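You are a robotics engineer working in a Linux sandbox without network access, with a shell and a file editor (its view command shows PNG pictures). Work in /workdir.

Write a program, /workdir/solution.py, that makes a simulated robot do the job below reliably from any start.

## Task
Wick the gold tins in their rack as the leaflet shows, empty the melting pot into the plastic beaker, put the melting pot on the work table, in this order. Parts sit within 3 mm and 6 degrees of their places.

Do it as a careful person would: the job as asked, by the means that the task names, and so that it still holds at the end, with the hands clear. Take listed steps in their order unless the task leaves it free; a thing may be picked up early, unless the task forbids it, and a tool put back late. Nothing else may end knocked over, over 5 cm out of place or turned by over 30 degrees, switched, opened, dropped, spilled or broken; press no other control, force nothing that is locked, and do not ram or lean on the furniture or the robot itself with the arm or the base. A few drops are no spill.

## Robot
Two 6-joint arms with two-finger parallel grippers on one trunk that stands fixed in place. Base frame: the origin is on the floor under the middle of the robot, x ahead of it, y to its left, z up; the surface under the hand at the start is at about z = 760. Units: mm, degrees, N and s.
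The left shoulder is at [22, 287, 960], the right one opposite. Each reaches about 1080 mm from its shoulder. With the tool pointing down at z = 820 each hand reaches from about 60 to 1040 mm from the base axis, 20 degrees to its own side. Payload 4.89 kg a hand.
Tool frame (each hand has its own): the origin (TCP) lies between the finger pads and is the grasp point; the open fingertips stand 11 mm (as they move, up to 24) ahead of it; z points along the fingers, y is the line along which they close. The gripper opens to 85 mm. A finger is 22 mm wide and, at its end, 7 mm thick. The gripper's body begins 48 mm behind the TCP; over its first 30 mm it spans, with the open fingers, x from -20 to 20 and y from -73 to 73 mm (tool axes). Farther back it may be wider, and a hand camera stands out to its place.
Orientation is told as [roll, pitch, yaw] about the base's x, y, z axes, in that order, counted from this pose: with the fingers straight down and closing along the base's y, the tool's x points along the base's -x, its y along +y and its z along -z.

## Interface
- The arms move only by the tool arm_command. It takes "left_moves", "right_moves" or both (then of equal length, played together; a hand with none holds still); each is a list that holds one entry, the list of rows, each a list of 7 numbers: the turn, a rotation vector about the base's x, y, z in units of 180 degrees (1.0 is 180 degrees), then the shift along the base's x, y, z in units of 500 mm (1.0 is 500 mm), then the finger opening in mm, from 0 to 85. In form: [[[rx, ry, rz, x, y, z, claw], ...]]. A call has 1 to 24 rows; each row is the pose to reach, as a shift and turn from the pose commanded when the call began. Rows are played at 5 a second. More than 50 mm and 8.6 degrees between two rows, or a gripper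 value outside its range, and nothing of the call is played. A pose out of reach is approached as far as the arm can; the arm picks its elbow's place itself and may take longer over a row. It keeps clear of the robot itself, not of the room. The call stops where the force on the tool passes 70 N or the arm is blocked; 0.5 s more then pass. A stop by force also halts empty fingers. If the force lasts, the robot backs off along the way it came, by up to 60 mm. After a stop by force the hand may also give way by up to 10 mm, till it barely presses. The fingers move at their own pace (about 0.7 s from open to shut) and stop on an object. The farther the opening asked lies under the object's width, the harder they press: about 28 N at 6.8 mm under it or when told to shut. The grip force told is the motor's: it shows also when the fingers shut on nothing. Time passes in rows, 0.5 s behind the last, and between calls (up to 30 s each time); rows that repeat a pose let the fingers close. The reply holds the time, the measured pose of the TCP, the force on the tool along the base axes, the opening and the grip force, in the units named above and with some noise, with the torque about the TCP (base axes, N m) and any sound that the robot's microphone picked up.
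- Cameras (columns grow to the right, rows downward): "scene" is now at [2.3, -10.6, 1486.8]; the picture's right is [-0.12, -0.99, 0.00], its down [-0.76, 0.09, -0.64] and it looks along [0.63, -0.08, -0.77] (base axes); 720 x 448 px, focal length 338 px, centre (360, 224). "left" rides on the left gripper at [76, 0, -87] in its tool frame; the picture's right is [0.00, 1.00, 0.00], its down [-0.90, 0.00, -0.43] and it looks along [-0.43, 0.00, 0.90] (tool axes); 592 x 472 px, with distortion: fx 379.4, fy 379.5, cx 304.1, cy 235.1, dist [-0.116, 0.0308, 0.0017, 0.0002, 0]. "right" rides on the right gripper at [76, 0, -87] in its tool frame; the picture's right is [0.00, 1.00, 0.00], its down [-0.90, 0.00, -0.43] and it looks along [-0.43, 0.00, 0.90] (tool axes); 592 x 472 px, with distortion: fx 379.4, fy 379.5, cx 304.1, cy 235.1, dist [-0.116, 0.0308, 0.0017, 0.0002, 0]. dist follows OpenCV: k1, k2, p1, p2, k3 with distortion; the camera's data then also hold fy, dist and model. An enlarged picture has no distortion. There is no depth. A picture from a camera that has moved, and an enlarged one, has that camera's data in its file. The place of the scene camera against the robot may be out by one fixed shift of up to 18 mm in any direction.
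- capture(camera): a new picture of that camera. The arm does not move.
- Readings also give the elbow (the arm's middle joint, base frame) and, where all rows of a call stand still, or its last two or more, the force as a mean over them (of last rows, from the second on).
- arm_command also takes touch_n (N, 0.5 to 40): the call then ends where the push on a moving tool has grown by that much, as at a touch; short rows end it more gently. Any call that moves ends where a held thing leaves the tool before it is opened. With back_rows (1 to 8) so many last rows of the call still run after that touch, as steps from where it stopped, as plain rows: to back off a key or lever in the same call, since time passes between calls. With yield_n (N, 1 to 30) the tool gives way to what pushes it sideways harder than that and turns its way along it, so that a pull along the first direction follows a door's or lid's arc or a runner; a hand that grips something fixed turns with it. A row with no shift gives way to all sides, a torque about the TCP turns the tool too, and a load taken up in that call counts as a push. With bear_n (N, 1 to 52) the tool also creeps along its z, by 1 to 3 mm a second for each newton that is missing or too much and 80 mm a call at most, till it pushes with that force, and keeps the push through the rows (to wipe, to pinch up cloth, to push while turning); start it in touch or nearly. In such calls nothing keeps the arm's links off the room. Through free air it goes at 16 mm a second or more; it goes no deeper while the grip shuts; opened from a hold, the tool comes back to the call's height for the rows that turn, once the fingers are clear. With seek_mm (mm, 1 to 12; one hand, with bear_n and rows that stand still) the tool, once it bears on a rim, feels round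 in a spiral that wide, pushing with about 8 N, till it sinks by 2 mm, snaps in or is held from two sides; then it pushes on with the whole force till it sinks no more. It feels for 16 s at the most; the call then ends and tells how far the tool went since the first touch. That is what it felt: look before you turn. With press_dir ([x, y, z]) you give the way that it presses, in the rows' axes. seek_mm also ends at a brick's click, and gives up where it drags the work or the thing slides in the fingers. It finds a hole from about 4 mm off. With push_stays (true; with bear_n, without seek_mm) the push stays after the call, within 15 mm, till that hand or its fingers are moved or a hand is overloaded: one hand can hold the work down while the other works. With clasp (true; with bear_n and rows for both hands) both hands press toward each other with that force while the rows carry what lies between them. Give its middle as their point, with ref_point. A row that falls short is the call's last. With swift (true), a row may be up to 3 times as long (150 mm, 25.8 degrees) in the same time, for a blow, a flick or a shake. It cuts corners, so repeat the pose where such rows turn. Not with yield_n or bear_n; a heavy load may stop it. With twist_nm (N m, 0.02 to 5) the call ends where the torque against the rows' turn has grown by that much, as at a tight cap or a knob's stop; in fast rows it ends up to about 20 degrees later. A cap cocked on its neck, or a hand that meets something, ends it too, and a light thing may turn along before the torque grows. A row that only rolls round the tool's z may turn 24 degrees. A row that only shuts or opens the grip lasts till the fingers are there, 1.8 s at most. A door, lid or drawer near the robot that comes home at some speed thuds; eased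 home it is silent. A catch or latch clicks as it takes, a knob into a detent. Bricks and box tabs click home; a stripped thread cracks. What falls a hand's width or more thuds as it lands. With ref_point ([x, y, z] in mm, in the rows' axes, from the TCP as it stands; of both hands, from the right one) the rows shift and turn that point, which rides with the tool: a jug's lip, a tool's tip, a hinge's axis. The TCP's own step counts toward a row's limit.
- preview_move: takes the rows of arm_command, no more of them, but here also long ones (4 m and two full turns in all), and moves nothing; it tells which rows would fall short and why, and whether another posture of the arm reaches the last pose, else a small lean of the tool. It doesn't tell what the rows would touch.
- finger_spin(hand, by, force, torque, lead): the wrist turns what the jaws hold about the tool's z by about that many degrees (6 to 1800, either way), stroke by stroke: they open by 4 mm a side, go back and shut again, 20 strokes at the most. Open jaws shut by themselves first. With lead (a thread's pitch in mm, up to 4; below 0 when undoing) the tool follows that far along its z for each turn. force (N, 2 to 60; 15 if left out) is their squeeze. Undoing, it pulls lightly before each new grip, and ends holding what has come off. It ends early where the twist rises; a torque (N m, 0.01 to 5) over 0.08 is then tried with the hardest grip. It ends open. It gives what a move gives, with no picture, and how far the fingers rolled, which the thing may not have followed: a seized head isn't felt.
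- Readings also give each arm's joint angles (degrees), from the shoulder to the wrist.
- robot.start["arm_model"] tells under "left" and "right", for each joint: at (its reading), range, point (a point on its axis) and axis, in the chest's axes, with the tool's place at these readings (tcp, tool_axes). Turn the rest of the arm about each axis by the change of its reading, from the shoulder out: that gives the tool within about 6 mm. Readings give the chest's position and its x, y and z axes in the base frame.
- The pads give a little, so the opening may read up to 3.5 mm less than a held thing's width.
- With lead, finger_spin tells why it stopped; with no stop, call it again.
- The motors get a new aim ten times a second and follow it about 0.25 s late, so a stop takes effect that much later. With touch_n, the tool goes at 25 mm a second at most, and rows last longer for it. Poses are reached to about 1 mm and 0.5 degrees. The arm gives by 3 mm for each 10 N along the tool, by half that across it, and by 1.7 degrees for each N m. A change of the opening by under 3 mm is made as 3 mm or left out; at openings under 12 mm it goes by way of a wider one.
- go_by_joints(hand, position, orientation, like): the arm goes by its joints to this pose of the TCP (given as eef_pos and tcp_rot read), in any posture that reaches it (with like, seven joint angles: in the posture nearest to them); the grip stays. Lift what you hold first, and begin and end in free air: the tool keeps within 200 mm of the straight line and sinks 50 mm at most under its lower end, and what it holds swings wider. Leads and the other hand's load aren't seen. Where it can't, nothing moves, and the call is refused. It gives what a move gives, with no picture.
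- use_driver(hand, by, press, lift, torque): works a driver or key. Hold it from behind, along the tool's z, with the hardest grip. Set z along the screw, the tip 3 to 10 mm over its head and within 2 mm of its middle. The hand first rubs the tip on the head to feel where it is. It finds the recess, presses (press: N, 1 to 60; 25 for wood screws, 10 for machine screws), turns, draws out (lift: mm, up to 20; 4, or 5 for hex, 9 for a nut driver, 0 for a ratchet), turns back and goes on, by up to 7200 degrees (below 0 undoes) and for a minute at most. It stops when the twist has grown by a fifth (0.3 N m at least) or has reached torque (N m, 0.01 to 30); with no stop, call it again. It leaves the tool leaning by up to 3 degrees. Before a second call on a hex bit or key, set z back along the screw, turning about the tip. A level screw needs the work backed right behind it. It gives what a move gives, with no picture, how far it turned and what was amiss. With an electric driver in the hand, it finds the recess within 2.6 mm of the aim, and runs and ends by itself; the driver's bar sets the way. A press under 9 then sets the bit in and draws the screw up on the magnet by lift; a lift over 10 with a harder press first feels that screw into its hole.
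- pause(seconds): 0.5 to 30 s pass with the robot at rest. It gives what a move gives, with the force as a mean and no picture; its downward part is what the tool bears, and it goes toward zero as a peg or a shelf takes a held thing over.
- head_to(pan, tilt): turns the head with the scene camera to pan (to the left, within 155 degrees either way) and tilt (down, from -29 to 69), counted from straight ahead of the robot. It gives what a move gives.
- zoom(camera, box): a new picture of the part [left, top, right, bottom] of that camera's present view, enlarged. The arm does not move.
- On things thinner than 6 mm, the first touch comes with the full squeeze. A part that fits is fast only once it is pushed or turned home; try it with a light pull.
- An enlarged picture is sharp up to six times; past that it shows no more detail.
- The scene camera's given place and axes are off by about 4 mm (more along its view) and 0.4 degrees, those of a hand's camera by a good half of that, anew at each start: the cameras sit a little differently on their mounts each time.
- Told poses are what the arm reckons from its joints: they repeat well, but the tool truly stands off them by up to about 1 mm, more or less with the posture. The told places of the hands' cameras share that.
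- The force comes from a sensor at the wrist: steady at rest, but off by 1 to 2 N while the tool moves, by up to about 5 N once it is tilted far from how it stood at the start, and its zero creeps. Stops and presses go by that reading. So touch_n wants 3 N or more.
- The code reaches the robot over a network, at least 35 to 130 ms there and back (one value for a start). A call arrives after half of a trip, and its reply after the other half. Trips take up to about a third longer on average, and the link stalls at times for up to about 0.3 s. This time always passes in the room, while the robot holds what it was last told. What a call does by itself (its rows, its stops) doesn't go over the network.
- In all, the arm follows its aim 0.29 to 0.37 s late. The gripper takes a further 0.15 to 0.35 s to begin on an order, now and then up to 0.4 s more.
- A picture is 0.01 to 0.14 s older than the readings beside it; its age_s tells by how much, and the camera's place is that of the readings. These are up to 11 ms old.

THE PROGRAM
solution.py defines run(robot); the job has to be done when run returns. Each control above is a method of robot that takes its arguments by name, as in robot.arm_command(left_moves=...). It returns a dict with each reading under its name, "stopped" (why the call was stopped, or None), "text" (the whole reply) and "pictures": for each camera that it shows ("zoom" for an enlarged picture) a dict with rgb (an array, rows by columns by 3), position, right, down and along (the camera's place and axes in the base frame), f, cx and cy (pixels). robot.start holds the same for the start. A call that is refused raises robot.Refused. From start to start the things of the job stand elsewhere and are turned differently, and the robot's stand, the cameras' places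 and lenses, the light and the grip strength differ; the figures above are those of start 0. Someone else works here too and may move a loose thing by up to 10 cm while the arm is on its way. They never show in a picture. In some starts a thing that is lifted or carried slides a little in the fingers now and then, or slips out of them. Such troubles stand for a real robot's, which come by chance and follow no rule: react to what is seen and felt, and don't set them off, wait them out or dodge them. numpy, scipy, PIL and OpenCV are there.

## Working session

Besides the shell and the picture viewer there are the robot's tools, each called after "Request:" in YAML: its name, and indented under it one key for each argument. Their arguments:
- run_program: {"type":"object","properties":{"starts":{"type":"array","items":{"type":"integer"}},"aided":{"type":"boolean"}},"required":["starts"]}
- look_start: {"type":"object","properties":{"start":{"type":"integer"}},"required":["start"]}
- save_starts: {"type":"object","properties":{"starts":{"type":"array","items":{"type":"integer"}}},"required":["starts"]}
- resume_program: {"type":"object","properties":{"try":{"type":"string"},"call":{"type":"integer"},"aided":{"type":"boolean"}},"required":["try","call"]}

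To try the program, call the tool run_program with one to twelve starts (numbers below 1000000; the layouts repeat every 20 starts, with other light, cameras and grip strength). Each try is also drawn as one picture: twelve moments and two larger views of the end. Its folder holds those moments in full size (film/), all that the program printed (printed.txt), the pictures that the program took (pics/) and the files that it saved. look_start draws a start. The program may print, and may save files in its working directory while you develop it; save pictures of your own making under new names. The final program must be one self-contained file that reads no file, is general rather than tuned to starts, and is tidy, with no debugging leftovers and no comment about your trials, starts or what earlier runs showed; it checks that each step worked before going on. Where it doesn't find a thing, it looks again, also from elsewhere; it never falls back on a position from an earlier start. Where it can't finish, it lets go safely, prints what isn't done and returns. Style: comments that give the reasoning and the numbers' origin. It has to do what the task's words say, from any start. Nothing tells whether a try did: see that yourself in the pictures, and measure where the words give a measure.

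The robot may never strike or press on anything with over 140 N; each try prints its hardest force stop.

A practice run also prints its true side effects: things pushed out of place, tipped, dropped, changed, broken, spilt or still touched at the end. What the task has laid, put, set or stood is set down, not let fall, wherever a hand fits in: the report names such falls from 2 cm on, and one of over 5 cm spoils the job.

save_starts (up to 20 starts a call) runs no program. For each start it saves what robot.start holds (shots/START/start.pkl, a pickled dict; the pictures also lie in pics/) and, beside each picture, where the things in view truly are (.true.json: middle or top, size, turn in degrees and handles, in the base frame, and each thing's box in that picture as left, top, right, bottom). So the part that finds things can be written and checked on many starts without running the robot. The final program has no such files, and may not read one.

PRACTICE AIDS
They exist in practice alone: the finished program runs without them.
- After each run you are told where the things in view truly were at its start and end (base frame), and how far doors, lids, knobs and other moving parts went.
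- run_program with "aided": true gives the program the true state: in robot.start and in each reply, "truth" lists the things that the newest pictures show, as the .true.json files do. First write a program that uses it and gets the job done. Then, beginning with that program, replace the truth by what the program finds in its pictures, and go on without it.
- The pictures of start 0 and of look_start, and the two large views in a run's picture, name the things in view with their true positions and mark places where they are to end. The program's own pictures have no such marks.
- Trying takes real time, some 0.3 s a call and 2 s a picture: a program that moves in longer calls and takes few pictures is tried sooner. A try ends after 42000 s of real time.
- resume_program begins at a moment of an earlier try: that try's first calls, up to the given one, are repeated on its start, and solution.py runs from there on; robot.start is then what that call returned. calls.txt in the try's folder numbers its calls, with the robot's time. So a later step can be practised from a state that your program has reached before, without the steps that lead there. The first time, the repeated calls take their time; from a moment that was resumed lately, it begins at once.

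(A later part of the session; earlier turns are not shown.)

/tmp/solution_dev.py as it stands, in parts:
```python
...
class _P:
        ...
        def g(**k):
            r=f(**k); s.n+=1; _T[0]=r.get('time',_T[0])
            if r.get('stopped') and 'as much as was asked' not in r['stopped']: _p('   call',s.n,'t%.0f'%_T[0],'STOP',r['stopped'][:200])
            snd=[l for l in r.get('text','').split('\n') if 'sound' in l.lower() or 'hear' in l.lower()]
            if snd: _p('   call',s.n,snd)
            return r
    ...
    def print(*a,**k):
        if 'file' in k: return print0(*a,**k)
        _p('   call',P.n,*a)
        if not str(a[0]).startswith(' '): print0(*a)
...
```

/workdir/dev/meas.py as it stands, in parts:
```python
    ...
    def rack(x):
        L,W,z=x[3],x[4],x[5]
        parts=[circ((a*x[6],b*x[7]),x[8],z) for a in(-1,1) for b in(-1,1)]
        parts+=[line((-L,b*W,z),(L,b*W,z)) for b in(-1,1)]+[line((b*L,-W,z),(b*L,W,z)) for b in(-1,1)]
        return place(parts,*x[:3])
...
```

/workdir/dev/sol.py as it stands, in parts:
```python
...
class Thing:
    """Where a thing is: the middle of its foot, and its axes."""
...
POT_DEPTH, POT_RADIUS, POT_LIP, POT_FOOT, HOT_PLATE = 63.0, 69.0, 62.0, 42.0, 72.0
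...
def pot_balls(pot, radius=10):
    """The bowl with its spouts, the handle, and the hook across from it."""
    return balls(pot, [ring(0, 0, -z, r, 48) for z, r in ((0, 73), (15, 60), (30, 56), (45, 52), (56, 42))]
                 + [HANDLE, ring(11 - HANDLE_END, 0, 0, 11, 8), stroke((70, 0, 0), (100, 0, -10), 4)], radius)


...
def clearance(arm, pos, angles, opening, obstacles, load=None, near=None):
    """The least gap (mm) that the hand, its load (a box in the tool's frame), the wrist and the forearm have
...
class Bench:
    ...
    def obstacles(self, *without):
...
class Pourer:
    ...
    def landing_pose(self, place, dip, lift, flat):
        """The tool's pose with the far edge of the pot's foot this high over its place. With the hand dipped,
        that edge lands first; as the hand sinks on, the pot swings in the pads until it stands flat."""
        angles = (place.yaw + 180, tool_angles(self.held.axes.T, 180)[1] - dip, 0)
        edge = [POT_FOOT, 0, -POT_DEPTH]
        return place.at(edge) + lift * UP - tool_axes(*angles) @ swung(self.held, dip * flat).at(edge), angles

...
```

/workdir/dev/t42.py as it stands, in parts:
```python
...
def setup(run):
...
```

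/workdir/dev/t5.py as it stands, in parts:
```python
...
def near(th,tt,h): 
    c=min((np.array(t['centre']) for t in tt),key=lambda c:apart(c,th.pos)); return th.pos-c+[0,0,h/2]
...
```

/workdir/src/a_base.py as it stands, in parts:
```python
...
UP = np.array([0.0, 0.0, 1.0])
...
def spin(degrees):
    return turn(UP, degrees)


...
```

```bash
cd /workdir; cat src/e_job.py
```

```text
# ---------------------------------------------------------------- what is where

@dataclasses.dataclass(eq=False)
class Kind:
    """How a kind of part is seen, held and seated."""

    name: str
    half_size: tuple
    outline: object
    spot: object  # finds upright ones
    least_score: float  # that spot gives a true one
    levels: tuple  # the heights that it may stand at: (beside the rack, on the rack)
    spot_fallen: object
    least_support: float  # that a fit gives a true one
    wide: float  # the opening to come down with
    shut: float  # the opening to hold with
    grip_height: float  # of the fingertips over the part's foot
    side_grip: tuple  # for a lying part: the fingertips' height over its foot and their reach past its axis
    most_lean: float  # of the tool when seating it
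    seats: list  # in the rack's frame
    slack: float  # how far from its seat it may sit

    @property
    def is_round(self):
        return self.half_size[0] == self.half_size[1]

    def middle(self, thing):
        return thing.at(self.half_size[2] * UP)

    def corners(self, thing):
        """Points that a part lies within."""
        around = ring(0, 0, 0, 1.05, 12)[:, :2] if self.is_round else itertools.product((-1, 1), (-1, 1))
        return thing.at(np.array([(x, y, z) for x, y in around for z in (0, 2)]) * self.half_size)

    def fit_freely(self, guess, views):
        thing = fit(self.outline, guess, views, (4, 4, 4, 10, 10, 10), (5, 2.5, 1.2, 0.8))
        thing.support -= 0.1  # a fit with more freedom has to be clearly better than an upright one
        return thing

    def measure(self, guess, views):
        """Fits a part to several pictures: upright, or leaning a little."""
        fits = [fit(self.outline, guess, views, (3, 3, 3, 0, 0, 0 if self.is_round else 3))]
        for way in range(0, 360, 60) if fits[0].support < 0.7 else ():
            axes = turn(spin(way)[:, 0], 10) @ guess.axes
            fits.append(self.fit_freely(Thing(self.middle(guess) - self.half_size[2] * axes[:, 2], axes), views))
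        return max(fits, key=lambda thing: thing.support)

    def balls(self, thing):
        if self is WICK:
            return balls(thing, [stroke((0, 0, 0), (0, 0, WICK_HEIGHT), 10)], 4)
        if self is TIN:
            return balls(thing, [ring(0, 0, z, TIN_RADIUS, 30) for z in (0, TIN_HEIGHT / 2, TIN_HEIGHT)], 0)
        return balls(thing, [oblong(*self.half_size[:2], BAR_HEIGHT, 4)], 0)


# A tin is foil, so the jaws are asked for just 3 mm under its width. They take its upper 9 mm, as it sinks
# 8 mm into the rack; leaning by over 15 degrees, a fingertip's corner would meet the rack first.
TIN = Kind("tin", (TIN_RADIUS, TIN_RADIUS, TIN_HEIGHT / 2), tin_outline,
           spot=spot_tins, least_score=0.7, levels=((BOARD_FLOOR, 0.0), (POCKET_FLOOR, RACK_TOP)),
           spot_fallen=fallen_tins, least_support=0.5, wide=52, shut=35, grip_height=10, side_grip=(1, 9),
           most_lean=15, seats=[(x, y, z) for x, y, z in POCKETS.tolist()], slack=2.5)
# A wick is taken by its top, so the fingers stay over the tin and hide little of the tab. It has 2.4 mm of play
# in the bar's hole, of which the bar's own error may take 0.9.
WICK = Kind("wick", (TAB_RADIUS, TAB_RADIUS, WICK_HEIGHT / 2), wick_outline,
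            spot=spot_wicks, least_score=0.4, levels=((1.0, BOARD_TOP - 2), (WICK_FLOOR, RACK_TOP)),
            spot_fallen=fallen_wicks, least_support=0.55, wide=18, shut=0, grip_height=27, side_grip=(6, 3.3),
            most_lean=30, seats=[(x, y, WICK_FLOOR) for x, y, _ in POCKETS.tolist()], slack=1.5)
# A bar is taken by its middle, between the wicks.
BAR = Kind("bar", (82, 8, BAR_HEIGHT / 2), BAR_OUTLINE,
           spot=spot_bars, least_score=0.7, levels=((RAIL_TOP, 0.0), (PIN_SHOULDER,)),
           spot_fallen=fallen_bars, least_support=0.62, wide=30, shut=12, grip_height=0.5, side_grip=(0, 0),
           most_lean=30, seats=[(0, y, PIN_SHOULDER) for y in (-31, 31)], slack=2.5)


class Bench:
    """What is known of the table, how to find out more, and how to move over it."""

    def __init__(self, robot):
        self.robot = robot
        self.left, self.right = Arm(robot, "left"), Arm(robot, "right")
        self.table = {self.left: TABLE, self.right: TABLE}
        self.rack = self.beaker = self.pot = self.leaflet = None
        self.loose = {TIN: [], WICK: [], BAR: []}  # parts that wait
        self.placed = {TIN: {}, WICK: {}, BAR: {}}  # by seat, in the rack's frame
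        self.store = {}  # about where each kind of part was found
        self.homes = {}  # for each kind, flat places to set it aside on

    # ------------------------------------------------------------ moving

    def obstacles(self, *without):
        found = [np.zeros((0, 4))]
        for thing, shape in ((self.leaflet, leaflet_balls), (self.beaker, beaker_balls), (self.pot, pot_balls), (self.rack, rack_balls)):
            if thing is not None and thing not in without:
                found.append(shape(thing))
        for kind in self.loose:
            found += [kind.balls(thing) for thing in self.loose[kind] if thing not in without]
            found += [kind.balls(thing.carried_by(self.rack.pos, self.rack.axes)) for thing in self.placed[kind].values()]
        return np.vstack(found)

    def travel(self, arm, pos, angles, load=None, **pace):
        """Goes by a clear way; load is a box in the tool's frame."""
        stops = route(arm, pos, angles, self.obstacles(), load)
        if stops is None:
            raise NoWay(f"the {arm.name} arm has no clear way")
        for stop, turned in stops:
            if np.linalg.norm(stop - arm.aim_pos) + np.abs(turned - arm.angles).sum() > 0.01:
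                stopped = arm.move(stop, turned, **pace)
                if stopped:
                    raise (NoWay if stopped == FELL_SHORT else Trouble)(f"the {arm.name} arm didn't get through: {stopped}")

    def park(self, arm):
        """High up at its own side, out of the scene camera's view of the table and of the other arm's way."""
        arm.claw = 85.0
        side = 1 if arm is self.left else -1
        self.travel(arm, (480, 440 * side, TABLE + 420), (180, 50, 0) if arm.flipped else (0, 0, 0))

    def views_of(self, arm, target, stands, margin=None):
        """Pictures of a place from stands (distance, yaw, slant); those that the arm can't take are left out."""
        views = []
        for stand in stands:
            pos, angles = arm.camera_at(target, *stand)
            if clearance(arm, pos, angles, arm.claw, self.obstacles()) > 8:
                with contextlib.suppress(NoWay):
                    self.travel(arm, pos, angles)
                    views.append(arm.look() if margin is None else arm.look(target, margin))
        return views

    # ------------------------------------------------------------ finding things

    def overview(self):
        """Rough places from the scene camera, with the head turned further to each side if need be."""
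        pan, tilt = self.robot.start["head pan, tilt"]
        for arm in (self.left, self.right):
            self.park(arm)
        for shift in (0, 25, -25):
            if shift:
                self.robot.head_to(pan=pan + shift, tilt=tilt)
            views = [View(self.robot.capture(camera="scene")["pictures"]["scene"])]
            middle, half = (550, 0), (300, 520)  # what the hands can reach of the table
            rack = spot_rack(views, middle, half, TABLE)
            if self.rack is None and rack.support > 0.72:
                self.rack = rack
            for kind in (TIN, BAR):
                things = kind.spot(views, middle, half, TABLE + kind.levels[0][0])[:len(kind.seats)]
                places = [thing.pos for thing in things if thing.support > kind.least_score]
                if places and kind not in self.store:
                    self.store[kind] = np.mean(places, 0)
            if self.rack is not None and len(self.store) == 2:
                self.store[WICK] = self.store[BAR] - [30, 0, 0]  # the wicks stand round the bars' board
                return spot_pot(views, (720, 250), 280, TABLE + HOT_PLATE + POT_DEPTH)[0]
        raise Trouble("the rack, the tins and the bars aren't all in sight")

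    def calibrated(self, arm, views):
        result = calibrate(views, TABLE)
        if result is None:
            raise Trouble(f"the {arm.name} camera sees too little of the cloth to measure with")
        arm.camera_error, self.table[arm] = result
        return [view.corrected(arm.camera_error) for view in views]

    def survey_left(self):
        """The left hand's camera measures itself, the tins, the pot and the beaker, all from well above them."""
        pot = self.overview()
        arm, tins = self.left, self.store[TIN]
        between = (tins + pot.pos) / 2 * [1, 1, 0] + [20, -30, TABLE + 60]
        back = self.views_of(arm, between + [0, 100, 0], [(420, 0, 15)])
        back += self.views_of(arm, between, [(400, 40, 38), (420, 0, 25), (400, -40, 38)])
        views = self.calibrated(arm, back + self.views_of(arm, tins, [(340, -60, 30), (300, 0, 20), (330, 70, 15)]))
        self.look_at_rack(arm)
        self.note(arm, TIN, views[len(back):], tins, 160)
        self.homes[TIN] = self.homes[WICK] = list(self.loose[TIN])
        self.find_pot(views[:len(back)], between)
        self.find_beaker(arm, views[:len(back)], between, 280)

    def survey_right(self):
        """The right hand's camera measures the leaflet first, from above its top, as the wrist works close to it."""
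        arm, board = self.right, self.store[WICK] * [1, 1, 0] + TABLE * UP
        views = []
        for shift in ((60, -230, 130), (60, -330, 160), (160, -200, 160)):
            for along, stand in ((-50, (400, -30, 30)), (0, (400, -50, 45)), (60, (400, -75, 40))):
                views += self.views_of(arm, board + shift + [along, 0, 0], [stand])
            self.leaflet = find_leaflet(views, TABLE)
            if self.leaflet is not None:
                break
        else:
            raise Trouble("the leaflet isn't in sight, so the right arm can't keep clear of it")
        far = len(views)
        views = self.calibrated(arm, views + self.views_of(arm, board, [(330, -130, 35), (330, -90, 42), (330, -45, 42), (300, 0, 25)]))
        self.leaflet = find_leaflet(views[:far], self.table[arm]) or self.leaflet
        for kind in (BAR, WICK):
            self.note(arm, kind, views[far:], board, 160)
        self.homes[BAR] = list(self.loose[BAR])

    def find_pot(self, views, middle):
        """It stands on the hot plate, unless it has slipped from the hand."""
        arm = self.left
        rims = self.table[arm] + POT_DEPTH + np.array([HOT_PLATE, 0])
        for shift in ((0, 0, 0), (100, 150, 0), (100, -100, 0), None):
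            for rim in rims if views else []:
                for guess in spot_pot(views, middle, 300, rim)[:2]:
                    pot = fit(POT_OUTLINE, guess, views, (4, 4, 0, 0, 0, 3))
                    if guess.support > 0.55 and pot.support > 0.4:
                        self.pot = pot
                        return
            if shift is not None:
                views = self.views_of(arm, np.r_[middle[:2], rims[0]] + shift, [(330, 25, 25), (330, -25, 25)])
        raise Trouble("the melting pot isn't in sight")

    def measure_beaker(self, arm, guess):
        """Books the beaker if it shows at about this place from two sides, as one picture can deceive.
        The hand stays at the second stand."""
        yaw, views = heading(guess.pos - arm.shoulder), []
        for distance, side, slant in ((300, -35, 30), (330, 35, 40), (400, 0, 45), (470, -22, 52), (470, 22, 52),
                                      (560, -12, 56), (560, 12, 58)):
            if len(views) < 2:
                views += self.views_of(arm, guess.pos - 30 * UP, [(distance, yaw + side, slant)], 75)
        beaker = fit_beaker(guess, views) if len(views) == 2 else Thing(guess.pos)
        print("  beaker", arm.name, guess.pos.round(), beaker.pos.round(1), round(beaker.tilt), round(beaker.support, 2))
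        if beaker.support > BEAKER_SHOWS:
            self.beaker = beaker
        return beaker.support > BEAKER_SHOWS

    def find_beaker(self, arm, views, middle, half):
        """The clear beaker is faint from afar, so the likeliest places are looked at closely."""
        table = self.table[arm]
        for shift in ((0, 0, 0), (0, 120, 0), (0, -120, 0), None):
            guesses = spot_beaker(views, middle, half, table)[:3] if len(views) > 1 else []
            if any(self.measure_beaker(arm, guess) for guess in guesses if guess.support > 0.3):
                return
            if shift is not None:
                yaw = heading(middle - arm.shoulder)
                stands = [(420, yaw + 30, 42), (380, yaw, 28), (420, yaw - 30, 42), (520, yaw, 52)]
                views = self.views_of(arm, np.r_[middle[:2], table + 60] + shift, stands, half + 50)
        raise Trouble("the beaker isn't in sight")

    def measure_rack(self, arm, load=None):
        """Measures the rack anew, as it is loose. False if the picture doesn't show it well enough."""
        view = arm.look()
        if load is not None:
            blank(open_view(view), view, arm.pos + load @ arm.axes.T)
        edges = np.vstack([RACK_EDGE, SHOULDERS] + [ring(*seat[:2], RACK_TOP, 20, 28) for seat in TIN.seats if seat not in self.placed[TIN]])
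        # The bars hide much of the rack, so their own edges have to stand in.
        bars = [np.c_[bar.at(BAR_OUTLINE[:, :3]), BAR_OUTLINE[:, 3:]] for bar in self.placed[BAR].values()]

        def best_near(guess):
            bare = np.ones_like(open_view(view))
            for kind in (TIN, BAR):
                for thing in self.placed[kind].values():
                    blank(bare, view, guess.at(kind.corners(thing)))
            outline = np.vstack([edges[sample(bare, view.project(guess.at(edges[:, :3]))[None])[0] > 0.99]] + bars)
            # Several starts, as the rack's lower edge runs close beside its upper one.
            starts = [Thing(guess.pos + [x, y, 0], guess.axes) for x, y in ((0, 0), (2.5, 0), (-2.5, 0), (0, 2.5), (0, -2.5))]
            return max((fit(outline, start, [view], (4, 4, 1, 0, 0, 4)) for start in starts), key=lambda rack: rack.support)

        rack = best_near(self.rack)
        if rack.support < 0.8:
            guess = spot_rack_edges([view], self.rack.pos, 110, self.table[arm])
            guess.axes = spin(self.rack.yaw + wrap(guess.yaw - self.rack.yaw, 180))
            if apart(guess.pos, self.rack.pos) < 130:  # nobody moves it further
                rack = max(rack, best_near(guess), key=lambda rack: rack.support)
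        print("  rack", rack.pos.round(2), round(rack.yaw, 1), round(rack.support, 2))
        if rack.support > 0.7:
            self.rack = rack
        return rack.support > 0.7

    def look_at_rack(self, arm):
        """Measures the rack with an empty hand; from higher up and from other sides if need be."""
        for distance, yaw in ((260, 0), (260, -50), (380, 0), (380, -60), (380, 60)):
            with contextlib.suppress(NoWay):
                self.travel(arm, *arm.camera_at(self.rack.at(RACK_TOP * UP), distance, yaw, 20))
                if self.measure_rack(arm):
                    return
        raise Trouble("the rack can't be made out")

    def on_rack(self, points):
        """Whether any of these points is over the rack."""
        return bool((np.abs((points - self.rack.pos) @ self.rack.axes)[..., :2] < (88, 60)).all(-1).any())

    def book(self, kind, seat, thing):
        """Books a part as placed if it sits on this seat."""
        local = thing.seen_from(self.rack.pos, self.rack.axes)
        in_line = kind.is_round or abs(wrap(local.yaw, 180)) < 3
        if apart(local.pos, seat) < kind.slack and abs(local.pos[2] - seat[2]) < 2.5 and local.tilt < 4 and in_line:
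            self.placed[kind][seat] = local
        return seat in self.placed[kind]

    def note(self, arm, kind, views, middle, half, fallen=False):
        """Renews what is known of the loose parts of a kind within half mm of a place."""
        if len(views) < 2:
            return
        found = []
        for on_rack, levels in enumerate(kind.levels):
            for level in levels:
                found += [kind.measure(guess, views) for guess in kind.spot(views, middle, half, self.table[arm] + level)
                          if guess.support > kind.least_score and self.on_rack(guess.pos) == on_rack]
        if fallen:
            found += [kind.fit_freely(guess, views) for guess in kind.spot_fallen(views, middle, half, self.table[arm])]
        loose = [thing for thing in self.loose[kind] if np.abs(thing.pos - middle)[:2].max() > half - 10]
        taken = [kind.middle(thing) for thing in loose] + [self.rack.at(kind.middle(thing)) for thing in self.placed[kind].values()]
        taken += [self.rack.at(pin + z * UP) for pin in PINS for z in (RACK_TOP, PIN_SHOULDER, PIN_TOP)] * (kind is WICK)
        for thing in sorted(found, key=lambda thing: -thing.support):
            alone = all(np.linalg.norm(kind.middle(thing) - place) > max(14, kind.half_size[1]) for place in taken)
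            if thing.support > kind.least_support and alone:
                loose.append(thing)
                taken.append(kind.middle(thing))
        self.loose[kind] = loose
        print("  note", kind.name, middle.round(), len(views), [(kind.middle(t).round(1).tolist(), round(t.tilt), round(t.support, 2)) for t in loose])

    def find(self, arm, kind, place):
        """Looks for the parts that aren't accounted for: first at this place, then wherever else they may be."""
        if arm.pos[2] < TABLE + 130:
            arm.move(np.r_[arm.aim_pos[:2], TABLE + 130], step=10.0)
        arm.claw = 85.0
        self.look_at_rack(arm)
        rack, store = self.rack.pos, self.store[kind]
        around = [centre + [ahead, 0, 0] for ahead in (0, 130, -130) for centre in (store, rack)]
        for middle in [place] + around + [store + 130 * unit(store - rack), rack - 130 * unit(store - rack)]:
            middle = np.r_[middle[:2], self.table[arm] + 10]
            stands = [(330, yaw, slant) for yaw, slant in ((-100, 38), (-50, 38), (0, 25), (60, 20))]
            self.note(arm, kind, self.views_of(arm, middle, stands, 110 + kind.half_size[0]), middle, 115, fallen=True)
            if len(self.loose[kind]) + len(self.placed[kind]) >= len(kind.seats):
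                return
        if not self.loose[kind]:  # else the missing one may yet show, under another
            raise Trouble(f"a {kind.name} is nowhere to be seen")
```

```bash
cd /workdir; cat src/f_wicking.py
```

```text
# ---------------------------------------------------------------- wicking the tins

HOVER = 70.0  # the hand camera's axis meets the tool's this far ahead of the TCP
LEANS = (-42.0, 60.0)  # beyond these the camera or the gripper's base would meet the table
YAWS = np.arange(-195, 196, 15)


def upright_lean(axis):
    """The tool's lean that sets a part upright whose axis is this in the tool's frame."""
    return np.degrees(np.arctan2(axis[0], -axis[2]))


class Placer:
    """One arm bringing the parts of one kind to their seats."""

    def __init__(self, bench, arm, kind):
        self.bench, self.arm, self.kind = bench, arm, kind
        self.held = None  # the part in the hand, in the tool's frame
        self.blocked = []  # the tool's axes in grasps that met something

    def free_seats(self):
        return [seat for seat in self.kind.seats if seat not in self.bench.placed[self.kind]]

    def fill(self):
        for attempt in range(len(self.kind.seats) + 12):
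            if not self.free_seats():
                return
            self.place_one()
        raise Trouble(f"not all {self.kind.name}s could be put in place")

    def place_one(self):
        bench, kind = self.bench, self.kind
        if not bench.loose[kind]:
            bench.find(self.arm, kind, bench.store[kind])
        # First what lies near the rack or on top of something.
        thing = min(bench.loose[kind], key=lambda thing: apart(thing.pos, bench.rack.pos) - 5 * kind.middle(thing)[2])
        # The far seats first, so that nothing is carried over a placed part; but a part on the rack stays near.
        seats = sorted(self.free_seats(), key=lambda seat: apart(bench.rack.at(seat), thing.pos))
        self.bring(thing, seats[0 if bench.on_rack(thing.pos) else -1])

    def bring(self, thing, seat=None):
        """Takes a part to a seat, or aside if there is none or the part won't go there as it is held.
        Whatever happens to the part, it ends up booked as placed or as loose."""
        bench, arm, kind = self.bench, self.arm, self.kind
        try:
            self.fetch(thing)
            if seat is not None and self.put(seat):
                return self.inspect(seat)
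            self.set_aside()
        except Lost as lost:
            print("  lost", lost, arm.pos)
            self.held = None
        bench.find(arm, kind, arm.pos + HOVER * arm.axes[:, 2])

    # ------------------------------------------------------------ taking a part

    def grasp_pose(self, thing, angles):
        """Where the fingers are askew to the part, it is their tips' corners that have to keep the measures."""
        kind, axes, axis = self.kind, tool_axes(*angles), thing.axes[:, 2]
        corner = 11 * axes[:, 0]
        if thing.tilt < 45:
            tips = thing.at((kind.grip_height + abs(corner @ axis)) * UP)
        else:
            over = unit(UP - axis * axis[2])
            tips = thing.at((kind.side_grip[0] + abs(corner @ axis)) * UP) + (abs(corner @ over) - kind.side_grip[1]) * over
        return tips - fingertip(kind.shut) * axes[:, 2]

    def plan_grasp(self, thing):
        """The yaw and lean that have room and, as far as they can, the fingers in line with the part."""
        arm, kind, axis = self.arm, self.kind, thing.axes[:, 2]
        yaws = YAWS + wrap(heading(axis), 15) * (thing.tilt > 4) if kind.is_round else thing.yaw + np.arange(-360, 361, 180)
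        choices = []
        for yaw, lean in itertools.product(yaws, range(-36, 49, 6)):
            axes = tool_axes(yaw, lean)
            later_lean, sideways = upright_lean(axis @ axes), abs(np.degrees(np.arcsin(axis @ axes[:, 1])))
            if sideways < (22 if thing.tilt < 45 else 10):  # the pads can turn a part that much
                cost = 0.15 * abs(later_lean) + 0.05 * abs(lean) + 0.2 * sideways + 0.01 * abs(yaw - arm.angles[0])
                cost += abs(later_lean - np.clip(later_lean, *LEANS)) + 4 * (abs(later_lean) > kind.most_lean)
                cost += 6 * sum(np.abs(axes - failed).max() < 0.3 for failed in self.blocked)
                choices.append((cost, (yaw, lean, 0)))
        obstacles, best, best_angles = self.bench.obstacles(thing), -np.inf, None
        for cost, angles in sorted(choices):
            if 10 - cost > best:  # 10 mm of room is enough
                pos = self.grasp_pose(thing, angles)
                gap = min(clearance(arm, pos + shift, angles, kind.wide, obstacles)
                          for shift in (0, -HOVER * tool_axes(*angles)[:, 2], HOVER * UP))
                if gap > 0.5 and np.sqrt(10 * min(gap, 10)) - cost > best:
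                    best, best_angles = np.sqrt(10 * min(gap, 10)) - cost, angles
        if best_angles is None:
            raise Trouble(f"there is no room to grip a {kind.name}")
        return best_angles

    def fetch(self, thing):
        bench, arm, kind = self.bench, self.arm, self.kind
        angles = self.plan_grasp(thing)
        arm.claw = kind.wide
        bench.travel(arm, self.grasp_pose(thing, angles) - HOVER * tool_axes(*angles)[:, 2], angles)
        bench.loose[kind].remove(thing)
        # One picture tells the depth less well than the several that found the part.
        seen = fit(kind.outline, thing, [arm.look(kind.corners(thing), 10)], (3, 3, 0, 0, 0, 0 if kind.is_round else 3))
        if seen.support < 0.45:
            raise Lost(f"a {kind.name} has been moved")
        if not kind.is_round:
            angles = (angles[0] + wrap(seen.yaw - thing.yaw, 180), angles[1], 0)
        pos, ahead = self.grasp_pose(seen, angles), tool_axes(*angles)[:, 2]
        touched = arm.move(pos - 30 * ahead, angles, step=10.0, touch_n=8.0) or arm.move(pos, step=4.0, touch_n=4.0)
        if touched and np.linalg.norm(arm.pos - pos) > 2.5:
            self.blocked.append(tool_axes(*angles))
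            arm.move(pos - HOVER * ahead, step=10.0)
            raise Lost(f"the fingers met something on their way to a {kind.name}")
        if touched:  # on the table, beside a part that lies flat
            arm.move(arm.pos + UP)
        arm.grip(kind.shut)
        self.held = seen.seen_from(arm.pos, arm.axes)
        # The pads have centred the part and turned it into their plane.
        self.held.pos[1] = 0
        self.held.axes = Rotation.align_vectors([self.held.axes[:, 2] * [1, 0, 1]], [self.held.axes[:, 2]])[0].as_matrix() @ self.held.axes
        arm.move(pos + HOVER * UP, step=20.0)
        print("  grip", arm.opening, arm.squeeze, np.round(angles), touched)
        self.check_grip()

    def check_grip(self):
        if self.arm.opening < self.kind.shut + 1:
            raise Lost(f"there is no {self.kind.name} between the fingers")

    def measure_held(self):
        """Measures the part in the hand anew, as it may have slid. False if the picture doesn't show it well."""
        arm, kind = self.arm, self.kind
        self.check_grip()
        view = arm.look(kind.corners(self.held.carried_by(arm.pos, arm.axes)), 14).in_hand()
        # A wick shows little but its tab, which tells neither depth nor tilt.
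        leeway = {TIN: (3, 1, 3, 1, 5, 0), WICK: (3, 1, 0, 0, 0, 0), BAR: (3, 1, 3, 1, 5, 2)}[kind]
        outline = {TIN: held_tin_outline, WICK: held_tab_outline, BAR: BAR_OUTLINE}[kind]
        best = fit(outline, self.held, [view], leeway)
        if best.support < 0.7:
            slips = [(0, 0)] if kind is WICK else itertools.product((0, 6), (-15, 0, 15))
            fits = [fit(outline, Thing(self.held.pos + [along, 0, down], turn([0, 1, 0], pitch) @ self.held.axes), [view], leeway)
                    for (down, pitch), along in itertools.product(slips, (-9, -6, -3, 0, 3, 6, 9))]
            best = max([best] + fits, key=lambda thing: thing.support + 0.15 * (thing is best))
        if best.support > 0.45:
            self.held = best
        return best.support > 0.45

    # ------------------------------------------------------------ seating it

    def pose_for(self, target, lift, yaw):
        """The tool's pose, near this yaw, that has the held part this high over a target and upright, as far as
        the tool can lean."""
        axes = spin(yaw - tool_angles(self.held.axes.T, 0)[0]) @ self.held.axes.T
        if not self.kind.is_round:
            axes = spin(wrap(target.yaw - heading(axes @ self.held.axes[:, 0]), 180)) @ axes
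        angles = tool_angles(axes, yaw)
        angles[1] = np.clip(angles[1], *LEANS)
        return target.pos + lift * UP - tool_axes(*angles) @ self.held.pos, angles

    def plan_put(self, target):
        """How good the best yaw for a target is, and that yaw: with room, near the present one, and with a
        leaning hand rather towards the robot, away from the clutter at the table's back."""
        arm, obstacles, plans = self.arm, self.bench.obstacles(), []
        for yaw in YAWS:
            poses = [self.pose_for(target, lift, yaw) for lift in (0, HOVER)]
            gap, angles = min(clearance(arm, *pose, self.kind.wide, obstacles) for pose in poses), poses[0][1]
            plans.append((min(gap, 10) - 0.01 * abs(angles[0] - arm.angles[0]) + 8 * min(tool_axes(*angles)[0, 2], 0), angles[0]))
        return max(plans)

    def carry(self, target, lift, yaw):
        corners = self.kind.corners(self.held)
        self.bench.travel(self.arm, *self.pose_for(target, lift, yaw), (corners.min(0), corners.max(0)))

    def foot(self):
        return self.arm.pos + self.arm.axes @ self.held.pos

    def held_askew(self):
        return abs(upright_lean(self.held.axes[:, 2])) > self.kind.most_lean

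    def let_go(self):
        self.arm.grip(self.kind.wide - 6 * (self.kind is not WICK))
        self.held = None
        self.arm.move(self.arm.pos + HOVER * UP, step=20.0)

    def put(self, seat):
        """Lowers the held part onto a seat and lets go. False if it can't be seated as it is held."""
        bench, arm, kind = self.bench, self.arm, self.kind
        # A tin has 0.8 mm of play in its pocket. Felt out, the middle of that play lies this far from where the
        # camera puts it, in the tool's frame.
        allowance, caught = np.array([-0.4, 0.1, 0]) * (kind is TIN), False
        over_pins = PIN_TOP + 14 - seat[2]
        for attempt in range(6):
            if self.held_askew():
                break
            target = Thing(bench.rack.at(seat), bench.rack.axes)
            yaw = self.plan_put(target)[1]
            self.carry(target, over_pins, yaw)
            if not bench.measure_rack(arm, kind.corners(self.held)):
                self.carry(target, over_pins + 150, yaw)  # for a wider view
                bench.measure_rack(arm, kind.corners(self.held))
                continue
            axis = self.held.axes[:, 2]
            if not self.measure_held():
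                break
            if caught:
                # The edge that caught was pushed up, so the tin's top now leans to where there is room. Between
                # the pads it can hardly lean; with no lean to see, the other side in that line is tried.
                tipped = np.degrees(self.held.axes[:, 2] - axis) * [1, 2, 0]
                print("  tipped", tipped.round(1))
                allowance += 0.55 * unit(tipped) if np.linalg.norm(tipped) > 0.8 else [0, -np.copysign(0.6 + abs(allowance[1]), allowance[1]), 0]
                caught = False
            target = Thing(bench.rack.at(seat) + arm.axes @ allowance * [1, 1, 0], bench.rack.axes)
            if self.held_askew() or apart(self.foot(), target.pos) > 12:
                continue
            high = self.lower(target, yaw)
            if high is None:
                self.let_go()
                return True
            caught = kind is TIN and high > 0
            arm.move(arm.pos + (target.pos[2] + over_pins - self.foot()[2]) * UP, step=10.0)
        return False

    def lower(self, target, yaw):
        """Lowers the part until it touches. None if it then is on its seat, else how high over that it is."""
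        arm, kind = self.arm, self.kind
        # From this height over its seat on, the part has to be in line.
        entry = {TIN: RACK_TOP - POCKET_FLOOR, WICK: 6.0, BAR: PIN_TOP - PIN_SHOULDER}[kind]
        # The wick's depth in the hand is the least sure, and only the tin's floor can stop it.
        doubt = 8.0 if kind is WICK else 3.0
        touched = (arm.move(*self.pose_for(target, entry + 12, yaw), step=5.0, touch_n=4.0)
                   or arm.sink(self.held.pos, target.pos, entry + np.array([9, 6, 4, 2]), 1.0 if kind.is_round else 0.0)
                   or arm.move(arm.aim_pos - (self.foot()[2] - target.pos[2] + doubt + 1) * UP, step=1.5, touch_n=3.0))
        high = self.foot()[2] - target.pos[2]
        print("  put", kind.name, "tool", ((self.foot() - target.pos) * [1, 1, 0] @ arm.axes).round(2)[:2], "high", high.round(1), arm.force, arm.opening, arm.squeeze, arm.angles.round(1), bool(touched))
        if kind is WICK and high < doubt:
            # The touch has told how far along the camera's line of sight the tab is.
            sight = self.held.pos - MOUNT
            self.held.pos -= sight * high / (arm.axes @ sight)[2]
        return None if touched and abs(high) < (1.5 if kind is WICK else doubt) else high

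    def set_aside(self):
        """Stands the held part on a free flat place, where it can be taken anew."""
        bench, arm = self.bench, self.arm
        waiting = [kind.middle(thing) for kind in bench.loose for thing in bench.loose[kind]]
        plans = [(*self.plan_put(home), home) for home in bench.homes[self.kind]
                 if all(apart(home.pos, place) > 42 for place in waiting)]
        if not plans or max(plan[0] for plan in plans) < -5:
            raise Trouble(f"there is no place to set a {self.kind.name} aside")
        _, yaw, home = max(plans, key=lambda plan: plan[0])
        self.carry(home, HOVER, yaw)
        touched = (arm.move(*self.pose_for(home, 15, yaw), step=5.0, touch_n=4.0)
                   or arm.move(*self.pose_for(home, -18, yaw), step=1.5, touch_n=3.0))
        print("  aside", home.pos.round(), arm.angles.round(), (self.foot() - home.pos).round(1), touched)
        self.let_go()

    def give_up(self):
        """Sets the held part aside or, failing that, straight down on whatever is under it."""
        with contextlib.suppress(Trouble):
            return self.set_aside()
        self.arm.move(self.arm.aim_pos - (self.foot()[2] - TABLE + 5) * UP, step=3.0, touch_n=3.0)
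        self.let_go()

    # ------------------------------------------------------------ checking

    def look_at_seat(self, seat, yaw, slant, outline, leeway):
        """Fits a part at its seat to one picture, in which the rack is measured too. None if there is no such view."""
        bench, arm = self.bench, self.arm
        with contextlib.suppress(NoWay):
            bench.travel(arm, *arm.camera_at(bench.rack.at(seat), 220, yaw, slant))
            bench.measure_rack(arm)
            guess = Thing(bench.rack.at(seat), bench.rack.axes)
            return fit(outline, guess, [arm.look(self.kind.corners(guess), 10)], leeway)
        return None

    def inspect(self, seat):
        """Books the part that has just been put down. One picture tells depth poorly, so in doubt a search decides."""
        bench, arm, kind = self.bench, self.arm, self.kind
        outline, leeway = {TIN: (TIN_RIM, (3, 3, 0, 4, 4, 0)), WICK: (wick_outline, (4, 4, 0, 0, 0, 0)),
                           BAR: (BAR_OUTLINE, (3, 3, 3, 0, 3, 2))}[kind]
        seen = self.look_at_seat(seat, arm.angles[0], 23, outline, leeway)
        if seen is None or seen.support < 0.6 or not bench.book(kind, seat, seen):
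            print("  doubt", kind.name)
            bench.find(arm, kind, bench.rack.at(seat))
            for thing in bench.loose[kind]:
                if bench.book(kind, seat, thing):
                    bench.loose[kind].remove(thing)
                    break

    def wick_stands(self, seat):
        """Whether a placed wick still stands in its tin's middle, and through its hole if the bar is on."""
        rack = self.bench.rack
        threaded = any(bar[1] == seat[1] for bar in self.bench.placed[BAR])
        # Across the bar, which then doesn't hide the tab. Pins, tins and glare can spoil a view, but hardly all.
        yaws = sorted((wrap(rack.yaw + side + skew) for side in (-90, 90) for skew in (0, -30, 30)), key=abs)
        for yaw in yaws:
            seen = self.look_at_seat(seat, yaw, 30, threaded_wick_outline if threaded else wick_outline, (3, 3, 0, 0, 0, 0))
            print("  stands", threaded, round(yaw), seen and (round(seen.support, 2), apart(seen.pos, self.bench.rack.at(seat)).round(2)))
            if seen is not None and seen.support > 0.58 and apart(seen.pos, self.bench.rack.at(seat)) < (2.8 if threaded else 2.0):
                return True
        return False


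def seat_tins(bench, tins):
    bench.survey_left()
    tins.fill()
    bench.park(bench.left)


def thread_wicks(bench, wicks, bars):
    """Wicks, then bars. A light wick gives way unfelt, so all are looked at before and after each bar; where one
    is amiss, its bar comes off again."""
    bench.survey_right()
    for attempt in range(10):
        for bar in list(bench.loose[BAR]):
            if bar in bench.loose[BAR] and bench.on_rack(bar.at([[x, 0, 0] for x in BAR_HOLES])):
                bars.bring(bar)
        wicks.fill()
        for seat in WICK.seats:
            if not wicks.wick_stands(seat):
                del bench.placed[WICK][seat]
                bar = bench.placed[BAR].pop((0, seat[1], PIN_SHOULDER), None)
                if bar is not None:
                    bench.loose[BAR].append(bar.carried_by(bench.rack.pos, bench.rack.axes))
        if not wicks.free_seats():
            if not bars.free_seats():
                return bench.park(bench.right)
            bars.place_one()
    raise Trouble("the bars don't sit with a wick through each hole")
```

```bash
cd /workdir/dev; cat > t47.py <<'E'
from t42 import *
b,p=setup('030_start106')
print('rack',b.rack.pos,b.rack.yaw,'beaker',b.beaker.pos,'leaf',None if b.leaflet is None else (b.leaflet.pos,b.leaflet.yaw),'pot',b.pot and b.pot.pos)
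obs=b.obstacles(); near=KDTree(obs[:,:3])
for x,y in ((602,-224),(617,-222),(587,-230)):
    out=[]
    for yaw in range(-80,61,10):
        place=Thing(np.array([x,y,760.])+POT_DEPTH*UP,spin(yaw))
        d,w=near.query(pot_balls(place)[:,:3]); g=d-obs[w,3]; i=g.argmin()
        gs=[]
        for dip in (0,18):
            way=[p.landing_pose(place,dip,l,l<0) for l in (130,-4)]
            gs+= [round(max(clearance(b.left,*w_,55,obs),-999)) for w_ in way]
        out.append((yaw,round(g.min()),obs[w[i]].round().tolist(),gs))
    print(x,y,*out,sep='\n')
E
python3 t47.py; ls ../runs/030_start106 ../runs/030_start106/film; cat t27.py
```

```text
rack [ 439.57 -134.28  759.49] 7.219253040713042 beaker [605.59  28.53 855.43] leaf None pot None
602
-224
(-80, 30, [589.0, 1.0, 831.0, 10.0], [66, -11, 100, -10])
(-70, 28, [516.0, -87.0, 803.0, 0.0], [74, -6, 100, 0])
(-60, 4, [507.0, -94.0, 818.0, 3.0], [87, -3, 100, -2])
(-50, -2, [507.0, -94.0, 818.0, 3.0], [100, -3, 100, 0])
(-40, 7, [515.0, -156.0, 818.0, 3.0], [100, -4, 100, 2])
(-30, -1, [515.0, -156.0, 818.0, 3.0], [100, -4, 100, 2])
(-20, 6, [474.0, -161.0, 811.0, 4.0], [100, -3, 100, -3])
(-10, 16, [413.0, -169.0, 811.0, 4.0], [100, -4, 100, 0])
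(0, 31, [532.0, -180.0, 773.0, 0.0], [100, -1, -999, 4])
(10, 31, [532.0, -180.0, 773.0, 0.0], [-999, -999, -999, -999])
(20, 31, [532.0, -180.0, 773.0, 0.0], [-999, -999, -999, -999])
(30, 31, [532.0, -180.0, 773.0, 0.0], [-999, -999, -999, -999])
(40, 31, [532.0, -180.0, 773.0, 0.0], [-999, -999, -999, -999])
(50, 31, [532.0, -180.0, 773.0, 0.0], [-999, -999, -999, -999])
(60, 31, [532.0, -180.0, 773.0, 0.0], [-999, -999, -999, -999])
617
-222
(-80, 22, [598.0, -3.0, 822.0, 10.0], [64, -14, 100, -10])
(-70, 41, [581.0, -5.0, 850.0, 10.0], [71, -10, 100, -10])
(-60, 18, [516.0, -87.0, 803.0, 0.0], [81, -3, 100, 3])
(-50, 3, [507.0, -94.0, 818.0, 3.0], [96, -3, 100, -3])
(-40, 0, [515.0, -156.0, 818.0, 3.0], [100, -3, 100, 6])
(-30, 3, [515.0, -156.0, 818.0, 3.0], [100, -3, 100, 9])
(-20, 5, [474.0, -161.0, 811.0, 4.0], [100, -4, 100, -2])
(-10, 18, [444.0, -173.0, 803.0, 0.0], [100, -4, 100, 0])
(0, 41, [437.0, -174.0, 803.0, 0.0], [100, -4, -999, 5])
(10, 42, [526.0, -161.0, 803.0, 0.0], [-999, -999, -999, -999])
(20, 42, [526.0, -161.0, 803.0, 0.0], [-999, -999, -999, -999])
(30, 42, [526.0, -161.0, 803.0, 0.0], [-999, -999, -999, -999])
(40, 42, [526.0, -161.0, 803.0, 0.0], [-999, -999, -999, -999])
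(50, 42, [526.0, -161.0, 803.0, 0.0], [-999, -999, -999, -999])
(60, 42, [526.0, -161.0, 803.0, 0.0], [-999, -999, -999, -999])
587
-230
(-80, 23, [532.0, -180.0, 773.0, 0.0], [70, -10, 100, -10])
(-70, 17, [516.0, -87.0, 803.0, 0.0], [79, -3, 100, -1])
(-60, 7, [507.0, -94.0, 818.0, 3.0], [96, -2, 100, -2])
(-50, 3, [515.0, -156.0, 818.0, 3.0], [100, -3, 100, 0])
(-40, 1, [515.0, -156.0, 818.0, 3.0], [100, -4, 100, 4])
(-30, 8, [474.0, -161.0, 811.0, 4.0], [100, -4, 100, -3])
(-20, 10, [413.0, -169.0, 811.0, 4.0], [100, -3, 100, -1])
(-10, 20, [414.0, -177.0, 803.0, 0.0], [100, -3, 100, 1])
(0, 23, [532.0, -180.0, 773.0, 0.0], [100, 3, -999, 12])
(10, 23, [532.0, -180.0, 773.0, 0.0], [-999, -999, -999, -999])
(20, 23, [532.0, -180.0, 773.0, 0.0], [-999, -999, -999, -999])
(30, 23, [532.0, -180.0, 773.0, 0.0], [-999, -999, -999, -999])
(40, 23, [532.0, -180.0, 773.0, 0.0], [-999, -999, -999, -999])
(50, 23, [532.0, -180.0, 773.0, 0.0], [-999, -999, -999, -999])
(60, 23, [532.0, -180.0, 773.0, 0.0], [-999, -999, -999, -999])
../runs/030_start106:
calls.txt
dev.txt
film
film.png
fits.pkl
moves.pkl
pics
printed.txt
solution.py

../runs/030_start106/film:
00_0s.png
01_31s.png
02_72s.png
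03_105s.png
04_136s.png
05_181s.png
06_225s.png
07_282s.png
08_355s.png
09_466s.png
10_580s.png
11_691s.png
from util import *
class R: pass
def bench_for(s):
    r=R(); r.start=pickle.load(open(f'/workdir/shots/{s%20}/start.pkl','rb')); return Bench(r)
def setarm(arm,m):
    arm.aim_pos,arm.angles,arm.pos,arm.axes,arm.joints,arm.opening=m[3],m[4],m[5],m[6],m[7],m[9]; arm.aim_axes=tool_axes(*arm.angles); arm.claw=0
if __name__=='__main__':
    b=bench_for(15); M=pickle.load(open('/workdir/runs/026_start15/moves.pkl','rb')); F=fits('026_start15')
    m=[m for m in M if m[1]=='left'][-1]; setarm(b.left,m); print(m[3],m[4],m[7])
    b.beaker=[f[4] for f in F if f[1] is BEAKER_OUTLINE][-1]; b.rack=Thing([440,-12,760],spin(-81))
    p=Pourer(b); p.held=max([f[4] for f in F[-24:]],key=lambda t:t.support)
    pos,ang=p.pose_for([0,0,0],np.array([617,-124,760.4+195]),20); print(pos,ang)
    a=b.left
    for t in np.linspace(0,1,11):
        P,A=a.aim_pos+t*(pos-a.aim_pos),a.angles+t*(ang-a.angles)
        print(round(t,1),P,A,clearance(a,P,A,34,b.obstacles()),a.solve(P,A))
```

View /workdir/runs/030_start106/film.png

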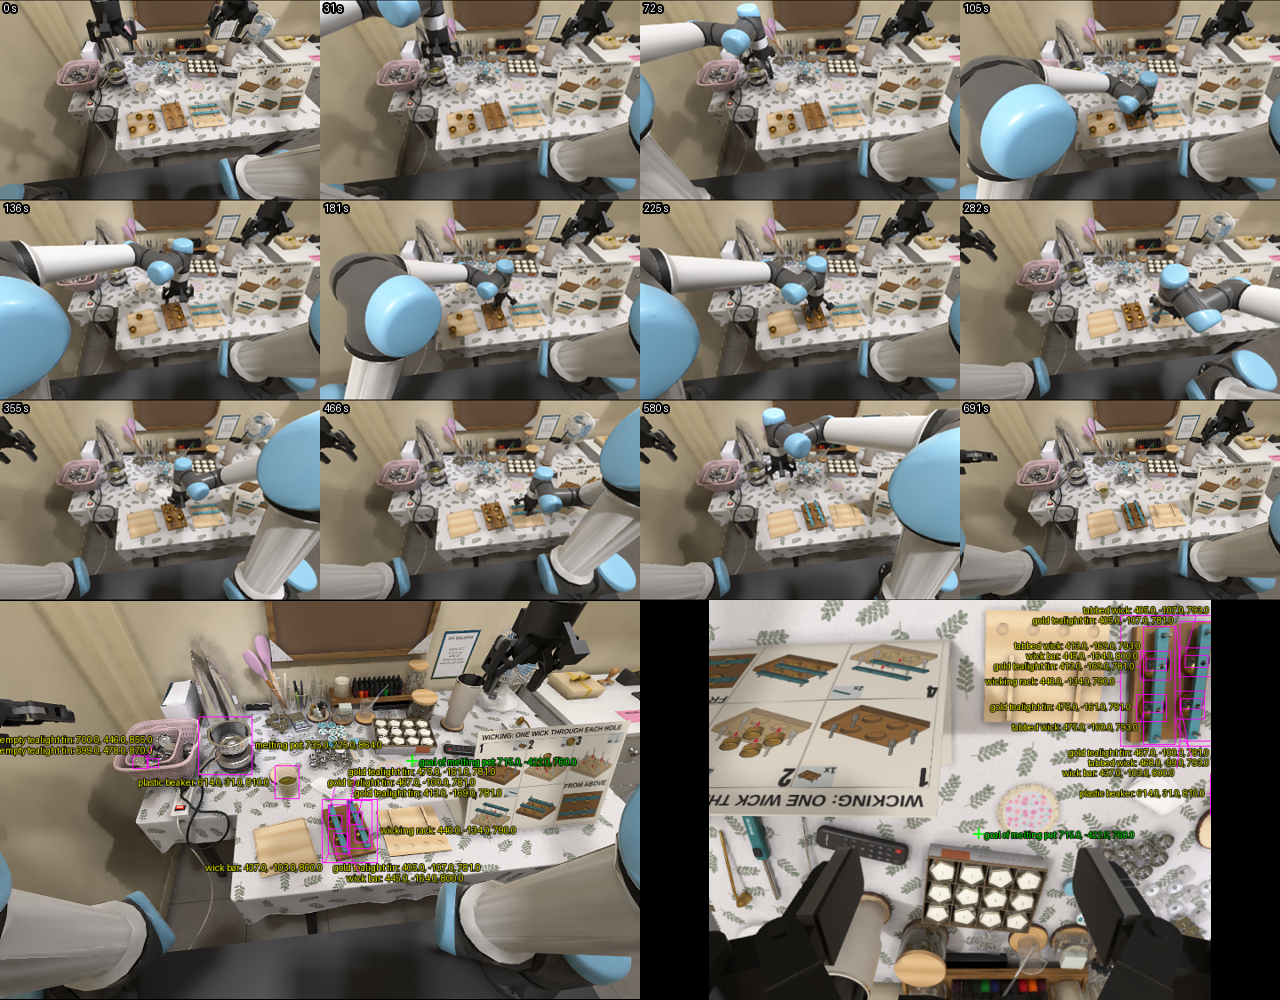

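```bash
cd /workdir; grep -n "def bare_cloth" -A42 src/c_things.py; grep -n "def best_places" -A22 src/b_vision.py; grep -n "def finger_boxes" -A10 src/*.py; grep -n "^POT\|^HANDLE\|^TABLE\|^BOARD\|^PIN\|^RACK" src/*.py
```

```text
336:def bare_cloth(views, grid, table):
337-    """For each place of the raster, how far it is to the nearest thing that isn't cloth.
338-
339-    The cloth is smooth and white but for its green sprigs, so a warm colour or a sharp edge away from
340-    any green is something else. Most views have to agree, as the arm's shadow has edges too.
341-    """
342-    def disc(mm):
343-        return cv2.getStructuringElement(cv2.MORPH_ELLIPSE, (int(mm / grid.cell) | 1,) * 2)
344-
345-    foreign = seen = sprigs = 0
346-    for view in views:
347-        pixels = grid.pixels(view, table)
348-        image = sample(tones(view, 0.5 * grid.cell * pixels_per_mm(view, np.r_[grid.middle, table])), pixels)
349-        visible = cv2.erode(sample(open_view(view), pixels), disc(16)) > 0.99
350-        red, green, blue = cv2.split(cv2.morphologyEx(image, cv2.MORPH_CLOSE, disc(24)) - image)  # darker than around
351-        leaf = ((green > 0.15) & (red > green + 0.015) & (blue > green + 0.04)).astype(np.uint8)
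352-        leaf = cv2.morphologyEx(leaf, cv2.MORPH_OPEN, np.ones((2, 2), np.uint8))
353-        edge = (np.hypot(*np.gradient(image.mean(-1), grid.cell)) > 0.012) & (cv2.dilate(leaf, disc(30)) == 0)
354-        warmth = cv2.blur(sample(hues(view), pixels)[..., 0], (3, 3))
355-        odd = edge | (warmth > 0.1) & (green < 0.15) | (warmth < -0.3)
356-        foreign, seen, sprigs = foreign + (odd & visible), seen + visible, sprigs + leaf * visible
357-    taken = cv2.blur(((foreign > 0.6 * seen) | (seen == 0)).astype(np.float32), (5, 5)) > 0.3
358-    labels = ndimage.label(taken)[0]
359-    taken &= np.bincount(labels.ravel())[labels] * grid.cell ** 2 > 80  # smaller specks are the sprigs' stems
360-    room = cv2.distanceTransform(np.pad(~taken, 1).astype(np.uint8), cv2.DIST_L2, 5)[1:-1, 1:-1] * grid.cell
361-    return room * cv2.dilate((sprigs > 0).astype(np.uint8), disc(110))  # white without sprigs may be paper
362-
363-
364-def distinct(things, gap):
365-    """The best first, without those that lie within gap mm of a better one."""
366-    kept = []
367-    for thing in sorted(things, key=lambda thing: -thing.support):
368-        if all(apart(thing.pos, other.pos) > gap for other in kept):
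369-            kept.append(thing)
370-    return kept
src/b_vision.py:3:def finger_boxes(opening):
src/b_vision.py-4-    """Boxes round the fingers and their links, as (low corner, high corner) in the tool's frame."""
src/b_vision.py-5-    tip, gap = fingertip(opening), max(opening, 0) / 2
src/b_vision.py-6-    boxes = [((-11, gap, tip - 38), (11, gap + 7, tip)),
src/b_vision.py-7-             ((-11, gap + 5, tip - 42), (11, gap + 14, tip - 6)),
src/b_vision.py-8-             ((-18, gap + 2, tip - 60), (18, gap + 34, tip - 39)),
src/b_vision.py-9-             ((-20, max(gap - 12, 0), -92), (20, 74, tip - 60))]
src/b_vision.py-10-    return [box for low, high in boxes
src/b_vision.py-11-            for box in ((low, high), ((low[0], -high[1], low[2]), (high[0], -low[1], high[2])))]
src/b_vision.py-12-
src/b_vision.py-13-
src/c_things.py:4:RACK_TOP, POCKET_FLOOR, PIN_SHOULDER, PIN_TOP = 20.0, 12.0, 36.0, 61.0
src/c_things.py:6:PINS = np.array([(x, y, 0.0) for y in (-31, 31) for x in (-72, 72)])
src/c_things.py:10:BOARD_FLOOR, BOARD_TOP = 4.0, 8.0
src/c_things.py:11:TABLE = 760.0  # the task's figure; each arm's own reckoning comes with its camera's calibration
src/c_things.py:13:RACK_EDGE = oblong(86, 58, RACK_TOP, 5)
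src/c_things.py:14:RACK_OUTLINE = np.vstack([RACK_EDGE] + [ring(x, y, RACK_TOP, 20, 28) for x, y, _ in POCKETS])
src/c_things.py:263:POT_DEPTH, POT_RADIUS, POT_LIP, POT_FOOT, HOT_PLATE = 63.0, 69.0, 62.0, 42.0, 72.0
src/c_things.py:264:HANDLE_END, HANDLE_LEVEL = 192.0, -3.5
src/c_things.py:267:POT_RIM = np.vstack([ring(0, 0, 0, radius, 120) for radius in (59.5, POT_RADIUS)])
src/c_things.py:268:POT_RIM = POT_RIM[np.abs(POT_RIM[:, 0]) > 32]  # the spouts at both sides aren't round
src/c_things.py:269:HANDLE = np.vstack([stroke((-a, side * wide, HANDLE_LEVEL), (-b, side * narrow, HANDLE_LEVEL), 16, 1.5)
src/c_things.py:271:POT_OUTLINE = np.vstack([POT_RIM, HANDLE])
src/g_pouring.py:5:HANDLE_GRIP, HANDLE_LEAN, PAD_MIDDLE = 107.0, 63.0, 4.5
```

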